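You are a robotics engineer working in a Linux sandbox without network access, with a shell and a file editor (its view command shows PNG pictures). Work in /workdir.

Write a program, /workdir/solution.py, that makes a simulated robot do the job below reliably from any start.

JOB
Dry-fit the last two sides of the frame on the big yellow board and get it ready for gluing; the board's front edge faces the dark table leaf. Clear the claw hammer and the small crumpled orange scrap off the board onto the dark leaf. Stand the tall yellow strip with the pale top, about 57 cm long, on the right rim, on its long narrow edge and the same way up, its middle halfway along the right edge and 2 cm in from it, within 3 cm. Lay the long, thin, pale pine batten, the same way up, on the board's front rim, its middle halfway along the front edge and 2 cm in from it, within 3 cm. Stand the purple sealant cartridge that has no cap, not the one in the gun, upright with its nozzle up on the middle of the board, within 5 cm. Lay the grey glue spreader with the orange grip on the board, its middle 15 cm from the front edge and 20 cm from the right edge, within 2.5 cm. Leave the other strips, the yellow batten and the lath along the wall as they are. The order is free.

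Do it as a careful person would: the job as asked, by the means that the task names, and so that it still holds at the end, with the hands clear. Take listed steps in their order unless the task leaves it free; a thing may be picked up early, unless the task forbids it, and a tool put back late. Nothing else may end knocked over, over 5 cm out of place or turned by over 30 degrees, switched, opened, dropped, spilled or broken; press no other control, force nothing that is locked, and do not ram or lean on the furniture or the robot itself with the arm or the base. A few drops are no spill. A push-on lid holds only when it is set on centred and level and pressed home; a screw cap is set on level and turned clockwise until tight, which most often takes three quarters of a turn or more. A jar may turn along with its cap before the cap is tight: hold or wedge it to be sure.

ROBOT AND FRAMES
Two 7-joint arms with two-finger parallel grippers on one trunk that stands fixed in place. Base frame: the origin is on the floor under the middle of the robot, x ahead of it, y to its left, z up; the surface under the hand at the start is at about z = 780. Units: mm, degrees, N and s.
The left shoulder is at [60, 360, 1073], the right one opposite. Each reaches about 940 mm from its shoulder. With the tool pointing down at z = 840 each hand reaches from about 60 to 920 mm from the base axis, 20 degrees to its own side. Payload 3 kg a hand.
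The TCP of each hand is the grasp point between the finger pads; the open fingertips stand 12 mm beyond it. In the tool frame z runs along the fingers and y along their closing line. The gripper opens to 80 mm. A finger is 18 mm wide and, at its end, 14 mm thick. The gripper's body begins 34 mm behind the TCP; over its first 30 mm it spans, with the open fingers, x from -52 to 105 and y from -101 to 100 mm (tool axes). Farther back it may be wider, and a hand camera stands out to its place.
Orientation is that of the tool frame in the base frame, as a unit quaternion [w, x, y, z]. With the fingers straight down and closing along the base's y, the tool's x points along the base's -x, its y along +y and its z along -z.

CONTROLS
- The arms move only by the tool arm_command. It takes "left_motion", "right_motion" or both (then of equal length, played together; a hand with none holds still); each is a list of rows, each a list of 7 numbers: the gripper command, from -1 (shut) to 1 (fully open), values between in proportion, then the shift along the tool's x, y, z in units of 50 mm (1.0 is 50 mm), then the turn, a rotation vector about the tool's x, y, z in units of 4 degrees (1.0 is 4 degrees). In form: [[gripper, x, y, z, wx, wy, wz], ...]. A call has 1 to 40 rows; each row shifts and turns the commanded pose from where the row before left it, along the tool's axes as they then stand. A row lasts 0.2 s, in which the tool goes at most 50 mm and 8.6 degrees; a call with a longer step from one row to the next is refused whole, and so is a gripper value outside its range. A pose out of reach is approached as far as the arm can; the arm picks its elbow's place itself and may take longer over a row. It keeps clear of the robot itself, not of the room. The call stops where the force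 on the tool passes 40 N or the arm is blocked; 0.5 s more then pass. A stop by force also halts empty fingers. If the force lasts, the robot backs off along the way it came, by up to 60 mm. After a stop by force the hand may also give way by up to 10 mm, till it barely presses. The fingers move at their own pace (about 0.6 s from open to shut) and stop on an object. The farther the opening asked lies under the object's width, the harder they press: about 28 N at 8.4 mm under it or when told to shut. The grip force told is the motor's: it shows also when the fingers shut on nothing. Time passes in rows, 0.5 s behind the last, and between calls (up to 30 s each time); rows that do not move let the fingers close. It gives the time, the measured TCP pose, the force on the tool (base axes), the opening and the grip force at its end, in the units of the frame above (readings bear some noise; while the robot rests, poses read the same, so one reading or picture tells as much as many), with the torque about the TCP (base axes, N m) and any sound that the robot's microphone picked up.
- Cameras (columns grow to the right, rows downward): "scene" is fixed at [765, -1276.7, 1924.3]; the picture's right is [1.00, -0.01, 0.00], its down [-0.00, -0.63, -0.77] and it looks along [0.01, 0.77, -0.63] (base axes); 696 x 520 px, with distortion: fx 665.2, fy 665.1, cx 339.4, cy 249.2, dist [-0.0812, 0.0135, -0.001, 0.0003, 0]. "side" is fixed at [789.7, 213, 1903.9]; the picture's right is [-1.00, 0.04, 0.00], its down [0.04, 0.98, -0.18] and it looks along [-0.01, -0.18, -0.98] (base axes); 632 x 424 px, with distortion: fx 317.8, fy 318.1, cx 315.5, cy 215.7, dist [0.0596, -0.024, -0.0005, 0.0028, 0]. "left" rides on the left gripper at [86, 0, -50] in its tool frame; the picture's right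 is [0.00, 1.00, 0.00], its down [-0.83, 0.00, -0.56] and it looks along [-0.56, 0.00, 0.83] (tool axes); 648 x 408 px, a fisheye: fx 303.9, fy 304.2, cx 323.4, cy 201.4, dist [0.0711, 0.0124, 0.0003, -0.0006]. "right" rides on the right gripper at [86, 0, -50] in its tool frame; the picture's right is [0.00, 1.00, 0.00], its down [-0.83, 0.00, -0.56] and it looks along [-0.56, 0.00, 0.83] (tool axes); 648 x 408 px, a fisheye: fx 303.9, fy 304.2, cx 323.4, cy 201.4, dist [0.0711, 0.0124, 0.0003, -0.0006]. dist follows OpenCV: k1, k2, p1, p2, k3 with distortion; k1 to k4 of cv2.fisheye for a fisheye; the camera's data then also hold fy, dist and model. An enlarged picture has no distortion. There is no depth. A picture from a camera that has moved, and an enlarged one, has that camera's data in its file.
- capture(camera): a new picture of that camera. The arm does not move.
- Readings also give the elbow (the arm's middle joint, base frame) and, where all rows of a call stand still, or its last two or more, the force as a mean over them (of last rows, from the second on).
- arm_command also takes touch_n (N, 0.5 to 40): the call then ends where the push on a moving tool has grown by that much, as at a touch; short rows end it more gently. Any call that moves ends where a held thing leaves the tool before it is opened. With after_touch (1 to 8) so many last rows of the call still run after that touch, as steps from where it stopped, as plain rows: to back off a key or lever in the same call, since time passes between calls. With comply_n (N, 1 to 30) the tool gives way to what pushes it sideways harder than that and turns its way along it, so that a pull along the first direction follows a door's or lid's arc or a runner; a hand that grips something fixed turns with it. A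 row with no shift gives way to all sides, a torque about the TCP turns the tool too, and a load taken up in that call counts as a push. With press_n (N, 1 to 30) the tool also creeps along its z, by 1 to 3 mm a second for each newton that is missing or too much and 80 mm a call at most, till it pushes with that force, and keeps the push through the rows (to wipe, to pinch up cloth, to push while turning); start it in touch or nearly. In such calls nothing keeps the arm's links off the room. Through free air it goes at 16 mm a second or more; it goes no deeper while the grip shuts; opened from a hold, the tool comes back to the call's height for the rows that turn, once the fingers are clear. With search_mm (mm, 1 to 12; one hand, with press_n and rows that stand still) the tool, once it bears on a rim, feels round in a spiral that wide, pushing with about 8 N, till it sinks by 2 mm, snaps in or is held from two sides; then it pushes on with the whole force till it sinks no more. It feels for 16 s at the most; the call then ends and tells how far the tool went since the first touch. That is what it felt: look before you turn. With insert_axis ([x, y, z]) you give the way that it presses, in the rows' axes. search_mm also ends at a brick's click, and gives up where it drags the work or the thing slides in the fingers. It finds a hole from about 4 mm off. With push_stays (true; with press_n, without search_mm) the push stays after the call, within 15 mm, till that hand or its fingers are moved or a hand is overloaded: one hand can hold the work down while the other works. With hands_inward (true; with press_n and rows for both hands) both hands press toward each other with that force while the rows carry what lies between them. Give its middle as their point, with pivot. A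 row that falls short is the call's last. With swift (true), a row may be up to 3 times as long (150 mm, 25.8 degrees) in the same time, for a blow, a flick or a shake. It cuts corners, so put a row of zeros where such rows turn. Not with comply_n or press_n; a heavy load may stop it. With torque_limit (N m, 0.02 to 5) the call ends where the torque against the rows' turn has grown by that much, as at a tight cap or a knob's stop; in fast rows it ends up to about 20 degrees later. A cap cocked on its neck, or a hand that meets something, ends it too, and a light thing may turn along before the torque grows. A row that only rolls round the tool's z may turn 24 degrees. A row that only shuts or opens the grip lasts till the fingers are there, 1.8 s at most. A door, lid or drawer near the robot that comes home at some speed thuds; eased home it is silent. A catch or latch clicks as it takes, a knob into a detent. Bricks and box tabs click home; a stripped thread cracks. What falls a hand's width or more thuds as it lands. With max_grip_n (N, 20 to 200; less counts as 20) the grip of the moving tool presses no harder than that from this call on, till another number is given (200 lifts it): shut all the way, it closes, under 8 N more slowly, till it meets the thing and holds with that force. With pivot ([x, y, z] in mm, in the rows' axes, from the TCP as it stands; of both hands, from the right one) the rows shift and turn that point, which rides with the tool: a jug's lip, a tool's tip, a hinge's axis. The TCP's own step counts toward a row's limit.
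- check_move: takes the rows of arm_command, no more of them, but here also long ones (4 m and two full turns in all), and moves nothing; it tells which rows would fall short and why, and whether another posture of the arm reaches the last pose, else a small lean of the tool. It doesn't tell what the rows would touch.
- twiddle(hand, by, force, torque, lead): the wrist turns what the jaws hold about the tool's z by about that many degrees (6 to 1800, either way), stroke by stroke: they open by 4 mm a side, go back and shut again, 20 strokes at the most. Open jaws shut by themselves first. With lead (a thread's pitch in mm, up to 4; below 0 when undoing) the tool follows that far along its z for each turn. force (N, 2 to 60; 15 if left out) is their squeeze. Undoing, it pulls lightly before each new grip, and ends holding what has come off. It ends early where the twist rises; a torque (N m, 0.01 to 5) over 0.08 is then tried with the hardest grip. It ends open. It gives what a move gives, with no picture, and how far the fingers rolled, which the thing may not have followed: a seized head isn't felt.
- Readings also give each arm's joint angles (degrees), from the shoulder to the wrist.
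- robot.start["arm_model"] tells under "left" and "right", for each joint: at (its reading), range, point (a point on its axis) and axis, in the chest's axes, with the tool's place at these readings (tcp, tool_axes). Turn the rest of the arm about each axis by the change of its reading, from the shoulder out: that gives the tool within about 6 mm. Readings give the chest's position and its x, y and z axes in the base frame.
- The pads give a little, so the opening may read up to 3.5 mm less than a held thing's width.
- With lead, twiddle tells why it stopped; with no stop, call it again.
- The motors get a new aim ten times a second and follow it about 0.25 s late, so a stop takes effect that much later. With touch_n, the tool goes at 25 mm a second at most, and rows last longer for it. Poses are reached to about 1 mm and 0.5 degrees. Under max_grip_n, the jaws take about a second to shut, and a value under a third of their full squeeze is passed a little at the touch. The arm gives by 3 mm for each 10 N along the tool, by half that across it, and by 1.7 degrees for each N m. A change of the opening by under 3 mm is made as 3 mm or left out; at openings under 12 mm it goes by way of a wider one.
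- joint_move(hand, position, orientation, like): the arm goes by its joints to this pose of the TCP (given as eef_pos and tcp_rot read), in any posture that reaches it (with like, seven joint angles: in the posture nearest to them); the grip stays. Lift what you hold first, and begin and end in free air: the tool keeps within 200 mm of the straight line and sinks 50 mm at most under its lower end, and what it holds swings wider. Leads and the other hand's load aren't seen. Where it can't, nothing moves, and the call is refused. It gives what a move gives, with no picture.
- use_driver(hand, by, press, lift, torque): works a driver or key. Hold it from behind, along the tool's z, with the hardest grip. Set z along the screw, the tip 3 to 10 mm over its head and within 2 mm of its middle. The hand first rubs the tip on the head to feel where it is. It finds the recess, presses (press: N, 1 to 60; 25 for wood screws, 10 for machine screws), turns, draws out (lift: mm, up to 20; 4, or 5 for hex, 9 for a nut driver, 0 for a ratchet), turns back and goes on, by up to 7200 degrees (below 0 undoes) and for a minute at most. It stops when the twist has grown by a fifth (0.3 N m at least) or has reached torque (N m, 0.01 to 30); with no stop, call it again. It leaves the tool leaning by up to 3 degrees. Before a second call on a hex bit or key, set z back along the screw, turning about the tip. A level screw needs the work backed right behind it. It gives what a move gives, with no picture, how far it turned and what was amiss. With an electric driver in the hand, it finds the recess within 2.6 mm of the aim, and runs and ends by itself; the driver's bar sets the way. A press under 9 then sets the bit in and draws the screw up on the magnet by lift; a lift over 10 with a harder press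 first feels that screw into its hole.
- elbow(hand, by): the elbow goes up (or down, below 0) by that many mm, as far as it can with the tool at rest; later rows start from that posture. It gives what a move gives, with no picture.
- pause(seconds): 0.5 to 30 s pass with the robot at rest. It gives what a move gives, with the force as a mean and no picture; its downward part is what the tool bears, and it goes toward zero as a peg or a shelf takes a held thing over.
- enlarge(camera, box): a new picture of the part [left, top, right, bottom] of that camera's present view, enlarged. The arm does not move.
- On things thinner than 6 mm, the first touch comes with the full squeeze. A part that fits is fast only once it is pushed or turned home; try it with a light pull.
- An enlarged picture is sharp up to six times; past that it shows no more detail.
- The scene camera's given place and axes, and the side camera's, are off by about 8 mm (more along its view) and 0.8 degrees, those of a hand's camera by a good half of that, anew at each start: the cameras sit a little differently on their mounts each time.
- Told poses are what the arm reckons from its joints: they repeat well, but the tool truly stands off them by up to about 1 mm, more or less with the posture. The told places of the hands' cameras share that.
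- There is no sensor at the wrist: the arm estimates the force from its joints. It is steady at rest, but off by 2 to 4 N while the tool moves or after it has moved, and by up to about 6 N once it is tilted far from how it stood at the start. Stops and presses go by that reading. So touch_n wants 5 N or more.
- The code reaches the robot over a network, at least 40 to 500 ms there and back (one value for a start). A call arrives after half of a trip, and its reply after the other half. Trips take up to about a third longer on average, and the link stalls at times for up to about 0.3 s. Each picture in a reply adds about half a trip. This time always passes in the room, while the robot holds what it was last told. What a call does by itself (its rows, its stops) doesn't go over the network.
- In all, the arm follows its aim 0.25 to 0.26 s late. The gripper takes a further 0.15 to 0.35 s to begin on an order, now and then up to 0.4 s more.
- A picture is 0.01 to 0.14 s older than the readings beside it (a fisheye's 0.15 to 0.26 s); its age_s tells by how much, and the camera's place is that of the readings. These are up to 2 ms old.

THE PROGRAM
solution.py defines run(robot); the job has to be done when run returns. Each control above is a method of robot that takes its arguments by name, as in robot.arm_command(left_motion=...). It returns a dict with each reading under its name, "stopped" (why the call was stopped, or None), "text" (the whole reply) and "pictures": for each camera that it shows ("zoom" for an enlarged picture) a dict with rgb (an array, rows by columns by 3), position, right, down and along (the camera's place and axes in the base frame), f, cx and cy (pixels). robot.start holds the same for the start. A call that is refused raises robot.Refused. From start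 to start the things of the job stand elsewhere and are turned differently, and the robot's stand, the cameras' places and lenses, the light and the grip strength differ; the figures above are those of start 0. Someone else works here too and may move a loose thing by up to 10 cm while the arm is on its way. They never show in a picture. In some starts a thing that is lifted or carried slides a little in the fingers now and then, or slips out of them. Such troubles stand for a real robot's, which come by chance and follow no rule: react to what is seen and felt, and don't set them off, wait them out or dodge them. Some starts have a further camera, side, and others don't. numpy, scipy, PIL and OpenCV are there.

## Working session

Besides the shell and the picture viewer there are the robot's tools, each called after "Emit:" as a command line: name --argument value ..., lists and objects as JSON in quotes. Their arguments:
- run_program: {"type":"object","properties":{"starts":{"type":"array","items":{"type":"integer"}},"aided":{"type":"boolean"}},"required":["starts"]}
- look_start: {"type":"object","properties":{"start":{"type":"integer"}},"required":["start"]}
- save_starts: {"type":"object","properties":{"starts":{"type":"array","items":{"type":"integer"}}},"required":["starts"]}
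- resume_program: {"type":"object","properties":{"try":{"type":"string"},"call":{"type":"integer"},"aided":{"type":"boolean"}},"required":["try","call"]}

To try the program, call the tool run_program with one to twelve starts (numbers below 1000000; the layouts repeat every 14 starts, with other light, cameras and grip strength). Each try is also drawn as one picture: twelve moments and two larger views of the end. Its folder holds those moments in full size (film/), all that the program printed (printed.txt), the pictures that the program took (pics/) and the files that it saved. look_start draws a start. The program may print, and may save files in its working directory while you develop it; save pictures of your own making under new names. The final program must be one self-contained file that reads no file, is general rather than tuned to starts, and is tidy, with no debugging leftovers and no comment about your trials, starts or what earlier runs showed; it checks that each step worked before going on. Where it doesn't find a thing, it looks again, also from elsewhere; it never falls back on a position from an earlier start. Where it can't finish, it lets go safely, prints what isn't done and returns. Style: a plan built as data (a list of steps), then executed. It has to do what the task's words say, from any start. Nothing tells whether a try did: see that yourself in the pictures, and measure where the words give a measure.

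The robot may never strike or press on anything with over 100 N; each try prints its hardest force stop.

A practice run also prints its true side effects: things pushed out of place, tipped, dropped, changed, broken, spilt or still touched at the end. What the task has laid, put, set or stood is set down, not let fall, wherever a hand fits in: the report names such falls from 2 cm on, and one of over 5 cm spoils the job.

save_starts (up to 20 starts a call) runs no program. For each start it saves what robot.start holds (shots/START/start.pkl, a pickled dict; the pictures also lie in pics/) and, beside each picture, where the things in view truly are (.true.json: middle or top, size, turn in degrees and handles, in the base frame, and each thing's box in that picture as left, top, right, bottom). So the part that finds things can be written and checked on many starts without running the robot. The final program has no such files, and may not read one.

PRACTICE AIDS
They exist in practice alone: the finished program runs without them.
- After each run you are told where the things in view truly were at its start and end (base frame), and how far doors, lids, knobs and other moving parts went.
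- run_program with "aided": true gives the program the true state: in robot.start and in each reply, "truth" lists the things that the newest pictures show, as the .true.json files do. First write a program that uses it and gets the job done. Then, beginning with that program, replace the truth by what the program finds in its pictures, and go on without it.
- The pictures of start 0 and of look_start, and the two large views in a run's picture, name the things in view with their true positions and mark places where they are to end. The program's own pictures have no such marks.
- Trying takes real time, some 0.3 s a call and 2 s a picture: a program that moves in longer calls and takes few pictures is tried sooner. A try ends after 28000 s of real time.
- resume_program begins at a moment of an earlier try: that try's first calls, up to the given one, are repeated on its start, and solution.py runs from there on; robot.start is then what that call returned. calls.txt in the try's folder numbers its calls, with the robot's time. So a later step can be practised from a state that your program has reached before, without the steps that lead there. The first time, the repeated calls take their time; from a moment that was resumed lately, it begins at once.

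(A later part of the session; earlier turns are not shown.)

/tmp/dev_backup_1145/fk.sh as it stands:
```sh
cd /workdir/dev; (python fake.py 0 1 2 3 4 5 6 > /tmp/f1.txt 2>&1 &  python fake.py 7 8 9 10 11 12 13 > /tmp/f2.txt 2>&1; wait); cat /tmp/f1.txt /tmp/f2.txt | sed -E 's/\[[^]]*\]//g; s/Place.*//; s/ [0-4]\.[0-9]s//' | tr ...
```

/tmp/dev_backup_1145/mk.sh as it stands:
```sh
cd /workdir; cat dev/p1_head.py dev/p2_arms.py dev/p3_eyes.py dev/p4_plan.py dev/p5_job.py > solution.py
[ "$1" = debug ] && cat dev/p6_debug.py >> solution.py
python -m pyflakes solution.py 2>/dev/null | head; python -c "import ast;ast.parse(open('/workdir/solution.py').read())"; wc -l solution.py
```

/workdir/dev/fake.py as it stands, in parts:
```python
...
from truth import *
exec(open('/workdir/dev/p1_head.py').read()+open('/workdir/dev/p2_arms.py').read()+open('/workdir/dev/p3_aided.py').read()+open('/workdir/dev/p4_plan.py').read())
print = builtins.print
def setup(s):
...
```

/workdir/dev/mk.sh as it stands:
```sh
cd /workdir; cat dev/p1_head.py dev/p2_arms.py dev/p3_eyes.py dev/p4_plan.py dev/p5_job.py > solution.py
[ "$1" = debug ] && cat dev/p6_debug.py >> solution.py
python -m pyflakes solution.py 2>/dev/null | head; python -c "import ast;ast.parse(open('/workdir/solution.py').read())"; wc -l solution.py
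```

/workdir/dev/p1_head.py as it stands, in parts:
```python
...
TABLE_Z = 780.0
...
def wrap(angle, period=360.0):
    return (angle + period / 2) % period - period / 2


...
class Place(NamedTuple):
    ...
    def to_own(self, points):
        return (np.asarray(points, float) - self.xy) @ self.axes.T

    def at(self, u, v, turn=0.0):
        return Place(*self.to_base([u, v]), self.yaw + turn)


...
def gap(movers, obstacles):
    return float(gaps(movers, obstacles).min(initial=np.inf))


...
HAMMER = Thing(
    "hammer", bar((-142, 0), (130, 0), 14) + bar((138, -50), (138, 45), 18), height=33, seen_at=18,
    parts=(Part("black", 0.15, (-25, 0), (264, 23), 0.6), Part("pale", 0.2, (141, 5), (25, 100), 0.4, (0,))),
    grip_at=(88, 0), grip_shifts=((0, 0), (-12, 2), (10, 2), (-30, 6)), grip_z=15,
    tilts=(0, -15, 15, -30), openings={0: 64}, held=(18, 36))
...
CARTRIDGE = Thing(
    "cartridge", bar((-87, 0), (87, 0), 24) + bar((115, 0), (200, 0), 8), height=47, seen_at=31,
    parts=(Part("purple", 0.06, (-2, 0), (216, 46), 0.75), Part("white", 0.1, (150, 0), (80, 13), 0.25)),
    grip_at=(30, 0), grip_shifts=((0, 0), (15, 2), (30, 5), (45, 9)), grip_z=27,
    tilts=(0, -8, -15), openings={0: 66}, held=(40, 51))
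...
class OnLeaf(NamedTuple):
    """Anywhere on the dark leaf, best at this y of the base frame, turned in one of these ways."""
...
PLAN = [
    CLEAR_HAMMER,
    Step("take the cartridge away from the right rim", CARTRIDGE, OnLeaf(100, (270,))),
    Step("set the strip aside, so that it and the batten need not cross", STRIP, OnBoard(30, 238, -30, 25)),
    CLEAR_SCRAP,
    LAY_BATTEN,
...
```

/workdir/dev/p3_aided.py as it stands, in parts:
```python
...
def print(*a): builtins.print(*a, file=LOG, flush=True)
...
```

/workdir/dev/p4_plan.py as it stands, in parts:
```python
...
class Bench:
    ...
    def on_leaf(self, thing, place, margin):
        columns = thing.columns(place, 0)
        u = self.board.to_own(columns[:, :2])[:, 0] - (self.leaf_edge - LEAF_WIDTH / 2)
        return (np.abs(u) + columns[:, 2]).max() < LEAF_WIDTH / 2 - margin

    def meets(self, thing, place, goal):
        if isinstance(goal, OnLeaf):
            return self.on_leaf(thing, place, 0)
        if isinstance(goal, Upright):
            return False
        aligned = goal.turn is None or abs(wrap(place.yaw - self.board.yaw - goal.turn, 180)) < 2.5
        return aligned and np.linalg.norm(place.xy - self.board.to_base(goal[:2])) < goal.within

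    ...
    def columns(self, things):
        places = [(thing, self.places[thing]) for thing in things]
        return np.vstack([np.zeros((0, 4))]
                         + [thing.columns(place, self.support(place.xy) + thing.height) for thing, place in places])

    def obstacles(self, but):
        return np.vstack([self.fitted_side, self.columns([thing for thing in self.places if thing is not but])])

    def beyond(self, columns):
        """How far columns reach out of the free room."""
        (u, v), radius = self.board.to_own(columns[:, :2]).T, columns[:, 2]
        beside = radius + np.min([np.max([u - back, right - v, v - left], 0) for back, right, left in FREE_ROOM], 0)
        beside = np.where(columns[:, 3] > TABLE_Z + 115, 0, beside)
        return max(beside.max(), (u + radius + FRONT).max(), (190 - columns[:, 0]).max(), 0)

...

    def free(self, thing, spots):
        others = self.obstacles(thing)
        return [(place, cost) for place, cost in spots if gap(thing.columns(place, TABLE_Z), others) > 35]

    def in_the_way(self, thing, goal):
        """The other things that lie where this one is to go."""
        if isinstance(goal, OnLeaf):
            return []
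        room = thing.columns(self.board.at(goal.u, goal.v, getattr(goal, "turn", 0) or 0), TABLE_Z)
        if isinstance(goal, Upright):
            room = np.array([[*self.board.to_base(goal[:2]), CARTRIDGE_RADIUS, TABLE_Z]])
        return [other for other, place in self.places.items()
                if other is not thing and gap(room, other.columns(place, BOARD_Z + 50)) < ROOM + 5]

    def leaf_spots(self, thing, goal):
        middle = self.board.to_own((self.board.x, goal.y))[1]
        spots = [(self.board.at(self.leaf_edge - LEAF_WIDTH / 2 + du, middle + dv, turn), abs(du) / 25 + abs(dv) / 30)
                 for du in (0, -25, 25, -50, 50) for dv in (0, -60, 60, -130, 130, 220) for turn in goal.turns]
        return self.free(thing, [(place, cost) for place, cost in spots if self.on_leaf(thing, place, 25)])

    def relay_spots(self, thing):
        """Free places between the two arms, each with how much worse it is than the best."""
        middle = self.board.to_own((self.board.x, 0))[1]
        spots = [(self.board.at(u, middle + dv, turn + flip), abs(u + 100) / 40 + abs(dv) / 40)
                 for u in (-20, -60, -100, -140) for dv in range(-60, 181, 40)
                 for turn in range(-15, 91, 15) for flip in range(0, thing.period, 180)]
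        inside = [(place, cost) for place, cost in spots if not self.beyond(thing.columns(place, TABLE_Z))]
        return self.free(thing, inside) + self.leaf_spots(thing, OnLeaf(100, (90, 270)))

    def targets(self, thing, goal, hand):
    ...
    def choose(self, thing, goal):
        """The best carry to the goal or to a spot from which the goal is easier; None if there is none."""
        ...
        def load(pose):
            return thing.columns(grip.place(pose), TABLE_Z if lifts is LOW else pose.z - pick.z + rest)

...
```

```bash
cd /workdir; ls runs/034_start0/film; grep -v twist runs/034_start0/log.txt | cut -c1-230 | sed -n 130,170p; python - <<'E'
import json,glob,pickle,numpy as np
for s in range(14):
    fs=glob.glob(f'shots/{s}/pics/*side.true.json')+glob.glob(f'shots/{s}/pics/*scene.true.json')
    seen={}
    for f in fs:
        d=json.load(open(f))
        d=d if isinstance(d,list) else d.get('things',d)
        for t in d:
            seen[t.get('name')]=t
    if s==0:
        for k,v in seen.items(): print(k,{a:b for a,b in v.items() if a not in('name','box')})
E
```

```text
00_0s.png
01_20s.png
02_83s.png
03_109s.png
04_144s.png
05_214s.png
06_299s.png
07_419s.png
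08_532s.png
09_656s.png
10_906s.png
11_998s.png
    t=796 right [382, 335, 818, 90, 0] w 22.8 0.0 [0.3, -0.9, 4.5]  []
    t=796 SLID [1, 0, 9.6] tilt 1 z 794.0 w 0.0 13
!! Trying again to clear the hammer onto the leaf: the hammer slipped.
  find strip [65] r 0.45 [-7, -376, 0.0] off [-1, 0, 0.0]
  find batten [66] l 0.63 [-238, 3, 90.2] off [0, 0, 0.0]
  find cartridge [67] r 0.54 [-445, -558, -89.0] off [0, 0, 0.0]
  find spreader [68] r 0.36 [-111, -199, -90.0] off [0, -1, 0.0]
  find scrap [69] l 0.30 [-440, 528, 173.3] off [1, 0, 0.5]
  find hammer [70] l 0.30 [-448, 256, -93.2] off [5, -7, -3.0]
lay the batten on the front rim 841.8
  find batten [71] l 0.63 [-238, 3, 90.2] off [0, 0, 0.0]
stand the strip on the right rim 845.4
  find strip [72] r 0.44 [-8, -376, 0.0] off [-1, 0, 0.0]
lay the spreader on the board 854.8
  find spreader [73] r 0.52 [-108, -199, -90.0] off [0, 3, 0.0]
stand the cartridge on the middle of the board 859.2
  find cartridge [74] r 0.54 [-445, -558, -89.0] off [0, 0, 0.0]
  still cartridge 75 0.42 [-24, 4, 2.5] 
  carry 1.5 right [383, -426, 807, 91, 8] 3 14 [380, 71, 807, 90, 8]
    picked dz 0.1 w 45.2 28.2
    t=887 SLID [1, 0, 3.7] tilt 95 z 813.0 w 45.2 30
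    put dz 1.6 w 45.2 True
  find cartridge [76] l 0.55 [-443, -60, -90.0] off [0, 0, 0.0]
  still cartridge 77 0.49 [8, 0, 0.0] 
  carry 0.8 left [380, 71, 807, -90, 0] 8 40 [822, 163, 924, -60, 90]
    picked dz -0.3 w 45.2 27.5
    t=934 SLID [1, 0, 2.6] tilt 58 z 919.0 w 45.2 30
    put dz -3.2 w 45.2 True
  standing 78 True
clear the scrap onto the leaf 949.5
  find scrap [79] l 0.34 [-440, 529, -6.1] off [1, 0, 0.6]
clear the hammer onto the leaf 955.7
  find hammer [80] l 0.31 [-453, 257, -89.6] off [-1, -5, 3.6]
lay the batten on the front rim 959.1
  find batten [81] l 0.63 [-238, 3, 90.2] off [0, 0, 0.0]
stand the strip on the right rim 973.2
  find strip [82] r 0.46 [-7, -376, 0.0] off [1, 0, 0.0]
lay the spreader on the board 986.7
  find spreader [83] r 0.51 [-108, -199, -90.0] off [0, 0, 0.0]
!! Done: clear the hammer onto the leaf.
!! NOT DONE: take the cartridge away from the right rim.
claw hammer {'centre': [733.0, 67.0, 798.0], 'size': [310.0, 124.0, 28.0], 'yaw': -129.0, 'tilt': 1, 'foot_top_z': [781.0, 814.0]}
dark table leaf {'top': [379.0, 200.0, 780.0], 'size': [2240.0, 257.0], 'yaw': -90.0}
creased film scrap {'centre': [895.0, 160.0, 789.0], 'corners': [[915.0, 147.0, 784.0], [902.0, 183.0, 784.0], [875.0, 173.0, 784.0], [888.0, 137.0, 784.0]], 'top_z': 794.0, 'own_corners': [[875.0, 173.0, 784.0], [888.0, 137.0, 784.0], [915.0, 147.0, 784.0], [902.0, 183.0, 784.0]], 'lies_open': 0.82}
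yellow frame strip {'centre': [849.0, 208.0, 810.0], 'size': [570.0, 13.0, 40.0], 'yaw': 176.0, 'tilt': 1, 'foot_top_z': [784.0, 836.0]}
right rim strip on the yellow board {'top': [822.0, -218.0, 784.0], 'size': [40.0, 520.0], 'yaw': -90.0}
thin pine batten {'centre': [859.0, -53.0, 797.0], 'size': [610.0, 15.0, 14.0], 'yaw': -157.0, 'tilt': 1, 'foot_top_z': [784.0, 810.0]}
front rim on the yellow board {'top': [583.0, 161.0, 784.0], 'size': [800.0, 40.0], 'yaw': -90.0}
sealant cartridge {'centre': [805.0, -273.0, 803.0], 'size': [47.0, 47.0, 315.0], 'yaw': -94.0, 'tilt': 90, 'foot_top_z': [774.0, 831.0]}
yellow board {'centre': [822.0, 161.0, 782.0], 'size': [801.0, 523.0, 4.0], 'yaw': -90.0, 'tilt': 0, 'foot_top_z': [780.0, 784.0]}
plastic glue spreader {'centre': [463.0, -221.0, 787.0], 'size': [69.0, 70.0, 14.0], 'yaw': -95.0, 'tilt': 0, 'foot_top_z': [780.0, 794.0]}
red nozzle cap {'centre': [566.0, -424.0, 808.0], 'size': [17.0, 17.0, 31.0], 'yaw': -180.0, 'tilt': 90, 'foot_top_z': [798.0, 818.0]}
washer {'centre': [849.0, -355.0, 827.0], 'size': [24.0, 24.0, 3.0], 'yaw': -90.0, 'tilt': 0, 'foot_top_z': [826.0, 829.0]}
nut {'centre': [835.0, -430.0, 830.0], 'size': [19.0, 16.0, 8.0], 'yaw': -70.0, 'tilt': 0, 'foot_top_z': [826.0, 834.0]}
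short chipboard strip {'centre': [653.0, 573.0, 808.0], 'size': [178.0, 19.0, 56.0], 'yaw': 180.0, 'tilt': 0, 'foot_top_z': [780.0, 836.0]}
```

View /workdir/runs/034_start0/film.png

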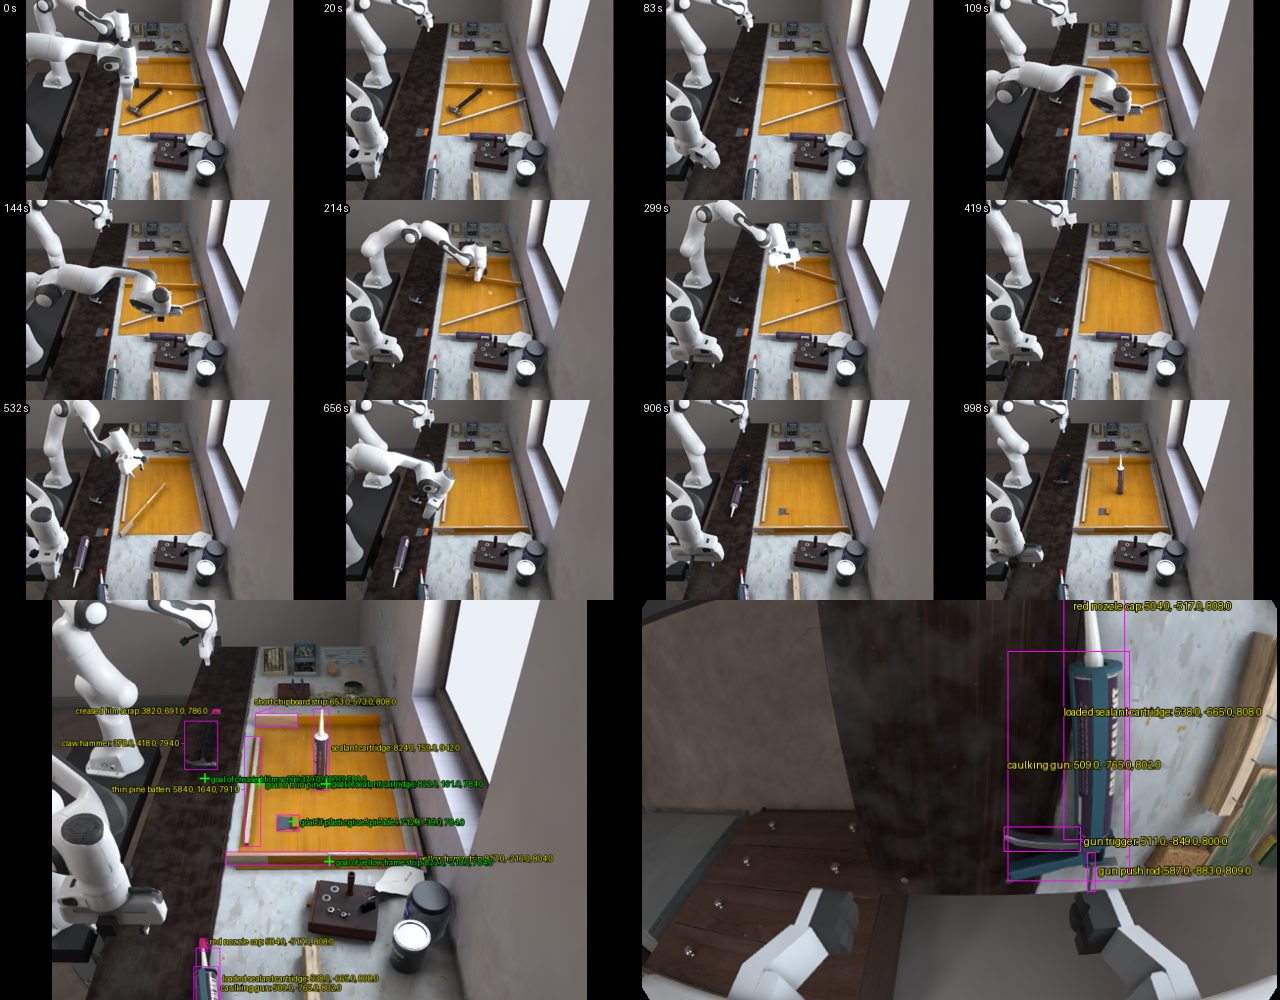

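```bash
cd /workdir; python - <<'E'
p='dev/p4_plan.py'; s=open(p).read()
old=s[s.index("    def free(self, thing, spots):"):s.index("    def in_the_way(")]
new='''    def free(self, thing, spots):
        """Those of the spots where the thing is clear of the clutter and of the other things."""
        others = self.obstacles(thing)
        footprints = (thing.columns(place, TABLE_Z) for place, _ in spots)
        return [spot for spot, room in zip(spots, footprints) if gap(room, others) > 35 and not self.beyond(room)]

'''
s=s.replace(old,new)
s=s.replace('''                 for du in (0, -25, 25, -50, 50) for dv in (0, -60, 60, -130, 130, 220) for turn in goal.turns]
''','''                 for du in (0, -25, 25, -50, 50) for dv in (0, -60, 60, -130, 130, -220, 220, -320, 320)
                 for turn in goal.turns]
''')
s=s.replace('''        inside = [(place, cost) for place, cost in spots if not self.beyond(thing.columns(place, TABLE_Z))]
        return self.free(thing, inside) + self.leaf_spots(thing, OnLeaf(100, (90, 270)))
''','''        return self.free(thing, spots) + self.leaf_spots(thing, OnLeaf(100, (90, 270)))
''')
open(p,'w').write(s)
E
sh dev/mk.sh; time sh dev/fk.sh; cat dev/fake.py
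```

```text
1287 solution.py

0: | ham 1.7 R 3 10 o87  | car 1.0 R 2 40 o30 | strip 2.9 L 2 10 o30 | scrap 6.8 L 3 10 o0 | batten 5.1 R 2 10 o80 | strip relay 2.1 L 2 10 o15 | strip 1.0 R 2 10 o0 | spr 4.3 R 3 40 o24 | car 0.3 L 8 40 o30
1: | ham 1.7 R 3 10 o87  | car 1.0 R 2 40 o30 | strip 6.6 L 2 10 o74 | scrap relay 21.1 L 2 10 o8 34.8s | scrap 2.4 L 3 10 o0 | batten 7.1 R 2 10 o120 | spr 0.2 L 2 14 o24 | strip relay 7.8 L 2 10 o75 | strip 4.7 R 2 10 o45 | spr 2.2 L 2 40 o24 | car 0.8 L 8 40 o30
2: | ham 0.8 R 3 10 o87  | car 1.0 R 2 40 o30 | strip 2.8 L 2 10 o30 | scrap 4.5 L 2 10 o0 | batten 6.1 L 2 10 o39 | strip relay 10.1 L 2 10 o15 | strip 1.9 R 2 10 o0 | spr 1.4 L 4 40 o24 | car 0.9 L 9 40 o30
3: | ham 0.8 R 3 10 o87  | car 2.0 R 2 40 o30 | strip 0.4 L 2 10 o0 | scrap 4.3 L 3 10 o0 | batten 4.1 R 2 10 o59 | strip relay 1.3 L 2 10 o0 | strip 0.7 R 2 10 o0 | spr 4.7 R 2 40 o24 | car 0.6 L 9 40 o30
4: | ham 1.7 R 3 10 o87  | car 1.0 R 2 40 o30 | strip 0.4 L 2 10 o0 | scrap 4.3 L 4 10 o0 | batten 3.1 R 2 10 o39 | strip relay 1.0 L 2 10 o0 6.7s | strip 0.9 R 2 10 o0 | spr 0.8 L 4 40 o24 | car 0.8 L 8 40 o30
5: | ham 0.7 R 3 10 o87  | car 1.0 R 2 40 o30 | strip 1.9 L 2 10 o15 | scrap 5.9 L 2 10 o0 | batten 6.1 R 2 10 o100 | strip relay 3.0 L 2 10 o15 | strip 1.5 R 2 10 o0 | spr 4.0 L 2 40 o23 | car 0.4 L 8 40 o30
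6: | ham 0.8 R 3 10 o87  | car 1.0 R 2 40 o30 | strip 2.9 L 2 10 o30 | scrap 4.5 L 2 10 o0 | batten 6.1 L 2 10 o39 | spr 14.4 L 3 14 o24 ROOM 3 | strip relay 4.1 L 2 10 o30 | strip 2.2 R 2 10 o0 | spr 1.3 L 4 40 o24 | car 0.9 L 9 40 o30
7: | ham 2.5 L 3 10 o87  | car 1.0 R 3 14 o30 | strip 8.5 L 2 10 o89 | scrap 14.3 L 2 10 o0 | batten 9.1 R 2 10 o159 | strip relay 9.0 L 2 10 o90 6.7s | strip 7.1 R 2 10 o75 | spr 0.1 L 3 40 o23 | car 0.6 L 9 40 o30
8: | ham 0.8 R 3 10 o87  | car 1.0 R 2 40 o30 | strip 1.8 L 2 10 o15 | scrap 5.8 L 2 10 o0 | batten 6.1 R 2 10 o100 | strip relay 2.4 L 2 10 o15 | strip 3.5 R 2 10 o30 | spr 4.0 L 3 40 o24 | car 0.4 L 8 40 o30
9: | ham 0.8 R 3 10 o87  | car 1.0 R 2 40 o30 | strip 0.4 L 2 10 o0 | scrap 4.3 L 3 10 o0 | batten 4.1 R 2 10 o59 | strip relay 1.1 L 2 10 o0 5.3s | strip 0.8 R 2 10 o0 | spr 1.0 L 4 40 o23 6.6s | car 0.8 L 8 40 o30
10: | ham 1.8 R 3 36 o87  | car 1.0 R 2 40 o30 | strip 0.4 L 2 10 o0 | scrap 4.3 L 4 10 o0 | batten 3.1 R 2 10 o39 | strip relay 0.8 L 2 10 o0 | strip 1.0 R 2 10 o0 | spr 0.1 L 2 40 o23 | car 0.3 L 8 40 o30
11: | ham 0.8 R 3 10 o87  | car 2.0 R 2 40 o30 | strip 0.3 L 2 10 o0 | scrap 3.3 L 2 10 o0 | batten 2.9 L 2 10 o39 | strip relay 1.8 L 2 10 o0 | strip 0.7 R 2 10 o0 | spr 0.4 R 2 40 o24 | car 0.6 L 9 40 o30
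12: | ham 3.6 L 3 10 o87  | car 3.0 R 2 40 o30 | strip 3.2 L 2 10 o30 | scrap 4.5 L 2 10 o0 | batten 6.1 L 2 10 o39 | strip relay 4.1 L 2 10 o30 5.1s | strip 2.2 R 2 10 o0 | spr 0.1 R 2 40 o23 | car 0.7 L 9 40 o30
13: | ham 1.8 R 3 10 o87  | car 1.0 R 2 40 o30 | strip 2.9 L 2 10 o30 | scrap 6.8 L 3 10 o0 | batten 5.1 R 2 10 o80 | strip relay 2.1 L 2 10 o15 | strip 1.0 R 2 10 o0 | spr 0.3 L 3 40 o24 | car 0.5 L 8 40 o30# kinematic stand-in for the robot, to try the planner off line
import sys, time; sys.path.insert(0,'/workdir/dev')
from truth import *
exec(open('/workdir/dev/p1_head.py').read()+open('/workdir/dev/p2_arms.py').read()+open('/workdir/dev/p3_aided.py').read()+open('/workdir/dev/p4_plan.py').read())
print = builtins.print
def setup(s):
    class R:
        start=start(s); Refused=KeyError
        def check_move(self,**k): 
            n=len(list(k.values())[0]); 
            if n>40: print('TOO MANY ROWS',n)
            return {'text':'ok'}
    R.start['truth']=list(truth(s).values())
    r=R(); A=Arms(r); E=Eyes(r); b=Bench(A,E.rough_board(),-315.)
    for th in (HAMMER, STRIP, BATTEN, CARTRIDGE, SPREADER, SCRAP): b.places[th]=E.find(th,[],b)
    return b
if __name__=='__main__':
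  for s in map(int,sys.argv[1:]):
    b=setup(s); print('start',s,b.board)
    todo=PLAN[:-5]
    while todo:
        st=todo[0]; way=[] if b.meets(st.thing,b.places[st.thing],st.goal) else [o for o in b.in_the_way(st.thing,st.goal) if not b.on_leaf(o,b.places[o],3)]
        if way: st=Step('room',way[0],OnLeaf(b.places[way[0]].y,ANY_TURN))
        else: todo=todo[1:]
        for i in range(3):
            if b.meets(st.thing,b.places[st.thing],st.goal): break
            t=time.time(); c=b.choose(st.thing,st.goal); relay=c and not c.upright and not b.meets(st.thing,c.target,st.goal)
            I=lambda p:np.round(p).astype(int).tolist()
            print('  ',st.thing.name,'relay' if relay else '',c and (round(float(c.cost),1),c.hand,I(c.pick),len(c.route),int(c.route[0].z-c.pick.z),I(c.put), 'off',int(np.linalg.norm(c.pick.xyz[:2]-b.places[st.thing].xy)),*(lambda r:['ROOM',r]*(r<8))(round(gap(b.arms.columns(c.hand,c.pick,c.grip.opening),b.obstacles(st.thing))))),'%.1fs'%(time.time()-t))
            if not c: break
            b.places[st.thing]=c.target; b.arms.aim[c.hand]=c.put
            if c.upright: break
real	2m3.865s
user	3m42.297s
sys	0m0.396s
```

```bash
cd /workdir/dev; cat > case2.py <<'E'
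from fake import *
import random
I=lambda p:np.round(p).astype(int).tolist()
rng=random.Random(int(sys.argv[1]))
for s in map(int,sys.argv[2:]):
  for k in range(3):
    b=setup(s)
    c=b.choose(CARTRIDGE,PLAN[1].goal); b.places[CARTRIDGE]=c.target
    while True:
        h=b.board.at(rng.uniform(-460,-380),rng.uniform(-200,200),rng.uniform(-130,-70)) if (s or k) else b.board.at(-392,24,-114)
        if b.on_leaf(HAMMER,h,0) and gap(HAMMER.columns(h,TABLE_Z),b.obstacles(HAMMER))>0: break
    b.places[HAMMER]=h
    out=[s,'hammer',I(b.board.to_own(h.xy))]
    for st in (PLAN[1],):
      for i in range(3):
        if b.meets(st.thing,b.places[st.thing],st.goal): break
        t=time.time(); c=b.choose(st.thing,st.goal)
        out+=['|',c and (c.hand,I(b.board.to_own(c.target.xy)),int(wrap(c.target.yaw-b.board.yaw)),len(c.route)),'%.0fs'%(time.time()-t)]
        if not c: break
        b.places[st.thing]=c.target
    print(*out)
E
(python case2.py 1 0 1 2 3 4 5 6 > /tmp/c1.txt 2>&1 & python case2.py 2 7 8 9 10 11 12 13 > /tmp/c2.txt 2>&1; wait); cat /tmp/c1.txt /tmp/c2.txt
```

```text
0 hammer [-392, 24] | ('right', [-444, 259], -90, 3) 4s
0 hammer [-449, 139] | ('right', [-444, -191], -90, 2) 1s
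0 hammer [-440, -2] | ('right', [-494, 259], -90, 3) 2s
1 hammer [-458, 134] | ('right', [-444, -190], -90, 2) 2s
1 hammer [-399, -199] | ('right', [-494, -60], -90, 2) 2s
1 hammer [-417, 176] | ('right', [-494, -120], -90, 2) 2s
2 hammer [-442, -25] | ('right', [-444, -380], -90, 3) 3s
2 hammer [-441, -108] | ('right', [-494, 160], -90, 2) 3s
2 hammer [-423, -84] | ('right', [-444, -380], -90, 3) 3s
3 hammer [-393, 23] | ('right', [-494, 210], -90, 3) 3s
3 hammer [-445, 197] | ('right', [-494, -110], -90, 2) 2s
3 hammer [-450, -67] | ('right', [-394, 210], -90, 3) 2s
4 hammer [-403, 175] | ('right', [-468, -120], -90, 2) 1s
4 hammer [-394, 68] | ('right', [-100, -180], -150, 2) 3s | ('left', [-444, -280], -90, 2) 1s
4 hammer [-413, 153] | ('right', [-444, -190], -90, 2) 1s
5 hammer [-420, 36] | ('right', [-100, -150], -150, 2) 12s | ('left', [-468, -330], -90, 3) 2s
5 hammer [-441, 119] | ('right', [-468, -240], -90, 2) 1s
5 hammer [-446, 20] | ('right', [-100, -150], -150, 2) 12s | ('left', [-468, -330], -90, 2) 3s
6 hammer [-406, -50] | ('right', [-444, -380], -90, 3) 4s
6 hammer [-419, 111] | ('right', [-444, -220], -90, 2) 2s
6 hammer [-429, -4] | ('right', [-444, -380], -90, 3) 2s
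7 hammer [-453, 134] | ('right', [-444, -221], -90, 3) 0s
7 hammer [-406, -77] | ('right', [-468, -381], -90, 3) 1s
7 hammer [-411, 32] | ('right', [-444, -291], -90, 3) 0s
8 hammer [-426, -43] | None 2s
8 hammer [-380, 180] | ('right', [-444, -170], -90, 2) 2s
8 hammer [-424, -93] | ('right', [-444, 210], -90, 3) 4s
9 hammer [-458, -14] | ('right', [-100, -150], -150, 2) 4s | ('left', [-444, -330], -90, 2) 2s
9 hammer [-430, 157] | ('right', [-444, -170], -90, 2) 4s
9 hammer [-434, -145] | ('right', [-494, 110], -90, 2) 6s
10 hammer [-389, 119] | ('right', [-468, -190], -90, 2) 3s
10 hammer [-432, 192] | ('right', [-444, -120], -90, 2) 1s
10 hammer [-447, 102] | ('right', [-100, -140], -180, 2) 7s | ('left', [-468, -280], -90, 3) 3s
11 hammer [-423, 12] | ('right', [-468, -291], -90, 2) 2s
11 hammer [-432, 153] | ('right', [-468, -161], -90, 2) 2s
11 hammer [-423, 27] | ('right', [-468, -291], -90, 2) 3s
12 hammer [-402, -5] | ('right', [-494, -291], -90, 2) 1s
12 hammer [-434, 80] | ('right', [-494, -221], -90, 2) 1s
12 hammer [-435, 183] | ('right', [-494, -161], -90, 2) 2s
13 hammer [-420, 7] | ('right', [-494, 260], -90, 3) 3s
13 hammer [-413, -75] | ('right', [-468, 160], -90, 3) 4s
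13 hammer [-419, 174] | ('right', [-494, -190], -90, 2) 0s
```

```bash
cd /workdir; sh dev/mk.sh; awk 'length>120{print FILENAME": "FNR": "length}' solution.py; python - <<'E'
import ast,re,collections
src=open('/workdir/solution.py').read(); t=ast.parse(src)
names=[n.name for n in ast.walk(t) if isinstance(n,(ast.FunctionDef,ast.ClassDef))]
names+=[n.id for n in ast.walk(t) if isinstance(n,ast.Name) and isinstance(n.ctx,ast.Store)]
names+=[n.attr for n in ast.walk(t) if isinstance(n,ast.Attribute) and isinstance(n.ctx,ast.Store)]
for n in sorted(set(names)):
    if len(re.findall(r'\b'+n+r'\b',src))<2: print('once',n)
print(re.findall(r'open\(|pickle|truth|print\(.*',src))
E
cd dev; timeout 500 python mc.py 2>&1 | tail -5; cp /workdir/solution.py /tmp/final3.py
```

```text
1287 solution.py
once run
['print(f"Trying again to {step.text}: {trouble}.")', 'print(f"Stopped: {trouble}.")', 'print(f"{\'Done\' if worked else \'NOT DONE\'}: {text}.")']
196 relays 1 lengthwise 26 tight 27
```

Emit:
run_program --starts '[610400,83021,271994,905117,147004,362605,48810,799841,523538,666059,15704,340169]'

```text
start 610400: the program ran to its end; ended at 551 s after 210 calls; force stops 0; side effects: none; picture: runs/035_start610400/film.png
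truly, at the start (base frame, mm): claw hammer middle [733.0, 67.0, 798.0], turned -129.0 degrees; dark table leaf top [379.0, 200.0, 780.0], turned -90.0 degrees; creased film scrap middle [895.0, 160.0, 789.0], its own corners [[875.0, 173.0, 784.0], [888.0, 137.0, 784.0], [915.0, 147.0, 784.0], [902.0, 183.0, 784.0]], 82% lying open; yellow frame strip middle [849.0, 208.0, 810.0], turned 176.0 degrees; right rim strip on the yellow board top [822.0, -218.0, 784.0], turned -90.0 degrees; thin pine batten middle [859.0, -53.0, 797.0], turned -157.0 degrees; front rim on the yellow board top [583.0, 160.0, 784.0], turned -90.0 degrees; sealant cartridge middle [805.0, -273.0, 803.0], turned -94.0 degrees; yellow board top [823.0, 160.0, 784.0], turned -90.0 degrees; plastic glue spreader middle [463.0, -222.0, 787.0], turned -95.0 degrees; red nozzle cap middle [566.0, -424.0, 808.0], turned -180.0 degrees; washer middle [825.0, -385.0, 827.0], turned -90.0 degrees; washer middle [849.0, -355.0, 827.0], turned -90.0 degrees; nut middle [835.0, -430.0, 830.0], turned -70.0 degrees; desk stand drawer middle [850.0, -402.0, 798.0], slid to 0.0 (shut 0.0, open 100.0); wing nut middle [868.0, -446.0, 836.0], turned -30.0 degrees
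truly, at the end (base frame, mm): claw hammer middle [347.0, 419.0, 794.0], turned -90.0 degrees; dark table leaf top [379.0, 200.0, 780.0], turned -90.0 degrees; creased film scrap middle [374.0, 688.0, 786.0], its own corners [[385.0, 677.0, 780.0], [387.0, 688.0, 782.0], [363.0, 699.0, 780.0], [361.0, 691.0, 780.0]], 21% lying open; yellow frame strip middle [819.0, -215.0, 804.0], turned 0.0 degrees; right rim strip on the yellow board top [822.0, -218.0, 784.0], turned -90.0 degrees; thin pine batten middle [580.0, 160.0, 791.0], turned -89.0 degrees; front rim on the yellow board top [583.0, 160.0, 784.0], turned -90.0 degrees; sealant cartridge middle [822.0, 163.0, 942.0], turned 45.0 degrees; yellow board top [823.0, 160.0, 784.0], turned -90.0 degrees; plastic glue spreader middle [702.0, -39.0, 791.0], turned -91.0 degrees; gun trigger middle [501.0, -750.0, 800.0], turned to -0.0 degrees (shut 0.0, open 26.0); caulking gun middle [517.0, -668.0, 802.0], turned 90.0 degrees; loaded sealant cartridge middle [567.0, -576.0, 808.0], turned -180.0 degrees; gun push rod middle [567.0, -800.0, 809.0], slid to 0.0 (shut -40.0, open 150.0); gun release tab middle [582.0, -808.0, 811.0], turned to -0.0 degrees (shut 0.0, open 18.0); short chipboard strip middle [653.0, 573.0, 808.0], turned 180.0 degrees
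truly, parts that move: desk stand drawer slides from 0 (shut) to 100 (open) mm: 0 at the start, 0 to 0 on the way, 0 at the end; gun trigger turns from 0 (shut) to 26 (open) degrees: -0 at the start, -0 to -0 on the way, -0 at the end; gun push rod slides from -40 (shut) to 150 (open) mm: 0 at the start, 0 to 0 on the way, 0 at the end; gun release tab turns from 0 (shut) to 18 (open) degrees: -0 at the start, -0 to -0 on the way, -0 at the end; left clip handle turns from 0 (shut) to 142 (open) degrees: 0 at the start, 0 to 0 on the way, 0 at the end; right clip handle turns from 0 (shut) to 142 (open) degrees: 0 at the start, 0 to 0 on the way, 0 at the end
Done: clear the hammer onto the leaf.
Done: take the cartridge away from the right rim.
Done: set the strip aside, so that it and the batten need not cross.
Done: clear the scrap onto the leaf.
Done: lay the batten on the front rim.
Done: stand the strip on the right rim.
Done: lay the spreader on the board.
Done: stand the cartridge on the middle of the board.

start 83021: the program ran to its end; ended at 634 s after 237 calls; force stops 0; side effects: none; picture: runs/035_start83021/film.png
truly, at the start (base frame, mm): claw hammer middle [783.0, 67.0, 798.0], turned -129.0 degrees; dark table leaf top [429.0, 200.0, 780.0], turned -90.0 degrees; creased film scrap middle [945.0, 160.0, 789.0], its own corners [[925.0, 173.0, 784.0], [938.0, 137.0, 784.0], [965.0, 147.0, 784.0], [952.0, 183.0, 784.0]], 82% lying open; yellow frame strip middle [899.0, 208.0, 810.0], turned 176.0 degrees; right rim strip on the yellow board top [872.0, -218.0, 784.0], turned -90.0 degrees; thin pine batten middle [909.0, -53.0, 797.0], turned -157.0 degrees; front rim on the yellow board top [633.0, 160.0, 784.0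], turned -90.0 degrees; sealant cartridge middle [855.0, -273.0, 803.0], turned -94.0 degrees; yellow board top [873.0, 160.0, 784.0], turned -90.0 degrees; plastic glue spreader middle [554.0, -191.0, 787.0], turned -165.0 degrees; red nozzle cap middle [616.0, -424.0, 808.0], turned -180.0 degrees; washer middle [875.0, -385.0, 827.0], turned -90.0 degrees; yellow board middle [873.0, 160.0, 782.0], turned -90.0 degrees; short chipboard strip middle [703.0, 573.0, 808.0], turned 180.0 degrees; washer middle [899.0, -355.0, 827.0], turned -90.0 degrees
truly, at the end (base frame, mm): claw hammer middle [399.0, 420.0, 794.0], turned -90.0 degrees; dark table leaf top [429.0, 200.0, 780.0], turned -90.0 degrees; creased film scrap middle [429.0, 697.0, 786.0], its own corners [[430.0, 679.0, 781.0], [431.0, 689.0, 780.0], [437.0, 714.0, 780.0], [417.0, 702.0, 783.0]], 30% lying open; yellow frame strip middle [871.0, -215.0, 804.0], turned 0.0 degrees; right rim strip on the yellow board top [873.0, -219.0, 784.0], turned -90.0 degrees; thin pine batten middle [633.0, 160.0, 791.0], turned -90.0 degrees; front rim on the yellow board top [633.0, 160.0, 784.0], turned -90.0 degrees; sealant cartridge middle [873.0, 163.0, 941.0], turned 47.0 degrees; yellow board top [873.0, 160.0, 784.0], turned -90.0 degrees; plastic glue spreader middle [760.0, -32.0, 791.0], turned 180.0 degrees; gun trigger middle [551.0, -750.0, 800.0], turned to -0.0 degrees (shut 0.0, open 26.0); caulking gun middle [567.0, -668.0, 802.0], turned 90.0 degrees; loaded sealant cartridge middle [617.0, -576.0, 808.0], turned -180.0 degrees; gun push rod middle [617.0, -800.0, 809.0], slid to 0.0 (shut -40.0, open 150.0); gun release tab middle [632.0, -808.0, 811.0], turned to -0.0 degrees (shut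 0.0, open 18.0); short chipboard strip middle [703.0, 573.0, 808.0], turned 180.0 degrees
truly, parts that move: gun trigger turns from 0 (shut) to 26 (open) degrees: -0 at the start, -0 to -0 on the way, -0 at the end; gun push rod slides from -40 (shut) to 150 (open) mm: 0 at the start, 0 to 0 on the way, 0 at the end; gun release tab turns from 0 (shut) to 18 (open) degrees: -0 at the start, -0 to -0 on the way, -0 at the end; desk stand drawer slides from 0 (shut) to 100 (open) mm: 0 at the start, 0 to 0 on the way, 0 at the end; left clip handle turns from 0 (shut) to 142 (open) degrees: 0 at the start, 0 to 0 on the way, 0 at the end; right clip handle turns from 0 (shut) to 142 (open) degrees: 0 at the start, 0 to 0 on the way, 0 at the end
Done: clear the hammer onto the leaf.
Done: take the cartridge away from the right rim.
Done: set the strip aside, so that it and the batten need not cross.
Done: clear the scrap onto the leaf.
Done: lay the batten on the front rim.
Done: stand the strip on the right rim.
Done: lay the spreader on the board.
Done: stand the cartridge on the middle of the board.

start 271994: the program ran to its end; ended at 591 s after 214 calls; force stops 0; side effects: none; picture: runs/035_start271994/film.png
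truly, at the start (base frame, mm): claw hammer middle [733.0, 167.0, 798.0], turned -129.0 degrees; dark table leaf top [379.0, 300.0, 780.0], turned -90.0 degrees; creased film scrap middle [895.0, 260.0, 789.0], its own corners [[875.0, 273.0, 784.0], [889.0, 237.0, 784.0], [915.0, 247.0, 784.0], [902.0, 283.0, 784.0]], 82% lying open; yellow frame strip middle [849.0, 308.0, 810.0], turned 176.0 degrees; right rim strip on the yellow board top [822.0, -118.0, 784.0], turned -90.0 degrees; thin pine batten middle [859.0, 47.0, 797.0], turned -157.0 degrees; front rim on the yellow board top [583.0, 260.0, 784.0], turned -90.0 degrees; sealant cartridge middle [805.0, -173.0, 803.0], turned -94.0 degrees; yellow board top [823.0, 260.0, 784.0], turned -90.0 degrees; plastic glue spreader middle [477.0, -219.0, 787.0], turned -90.0 degrees; red nozzle cap middle [566.0, -324.0, 808.0], turned -180.0 degrees; washer middle [825.0, -285.0, 827.0], turned -90.0 degrees; loaded sealant cartridge middle [567.0, -476.0, 808.0], turned -180.0 degrees; washer middle [849.0, -255.0, 827.0], turned -90.0 degrees; yellow board middle [823.0, 260.0, 782.0], turned -90.0 degrees; nut middle [835.0, -330.0, 830.0], turned -70.0 degrees
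truly, at the end (base frame, mm): claw hammer middle [373.0, 425.0, 794.0], turned -90.0 degrees; dark table leaf top [379.0, 300.0, 780.0], turned -90.0 degrees; creased film scrap middle [378.0, 691.0, 786.0], its own corners [[376.0, 676.0, 780.0], [383.0, 678.0, 780.0], [380.0, 706.0, 780.0], [372.0, 703.0, 780.0]], 21% lying open; yellow frame strip middle [822.0, -116.0, 804.0], turned 0.0 degrees; right rim strip on the yellow board top [822.0, -118.0, 784.0], turned -90.0 degrees; thin pine batten middle [582.0, 259.0, 791.0], turned -90.0 degrees; front rim on the yellow board top [583.0, 260.0, 784.0], turned -90.0 degrees; sealant cartridge middle [824.0, 261.0, 941.0], turned 53.0 degrees; yellow board top [823.0, 260.0, 784.0], turned -90.0 degrees; plastic glue spreader middle [712.0, 61.0, 791.0], turned 180.0 degrees; gun trigger middle [501.0, -650.0, 800.0], turned to -0.0 degrees (shut 0.0, open 26.0); caulking gun middle [517.0, -568.0, 802.0], turned 90.0 degrees; gun push rod middle [567.0, -700.0, 809.0], slid to 0.0 (shut -40.0, open 150.0); gun release tab middle [582.0, -708.0, 811.0], turned to -0.0 degrees (shut 0.0, open 18.0); loaded sealant cartridge middle [567.0, -476.0, 808.0], turned -180.0 degrees; short chipboard strip middle [653.0, 673.0, 808.0], turned 180.0 degrees
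truly, parts that move: gun trigger turns from 0 (shut) to 26 (open) degrees: -0 at the start, -0 to -0 on the way, -0 at the end; gun push rod slides from -40 (shut) to 150 (open) mm: 0 at the start, 0 to 0 on the way, 0 at the end; gun release tab turns from 0 (shut) to 18 (open) degrees: -0 at the start, -0 to -0 on the way, -0 at the end; desk stand drawer slides from 0 (shut) to 100 (open) mm: 0 at the start, 0 to 0 on the way, 0 at the end; left clip handle turns from 0 (shut) to 142 (open) degrees: 0 at the start, 0 to 0 on the way, 0 at the end; right clip handle turns from 0 (shut) to 142 (open) degrees: 0 at the start, 0 to 0 on the way, 0 at the end; first started nail slides from 0 (shut) to 21 (open) mm: 0 at the start, 0 to 0 on the way, 0 at the end
Done: clear the hammer onto the leaf.
Done: take the cartridge away from the right rim.
Done: set the strip aside, so that it and the batten need not cross.
Done: clear the scrap onto the leaf.
Done: lay the batten on the front rim.
Done: stand the strip on the right rim.
Done: lay the spreader on the board.
Done: stand the cartridge on the middle of the board.

start 905117: the program ran to its end; ended at 604 s after 213 calls; force stops 0; side effects: none; picture: runs/035_start905117/film.png
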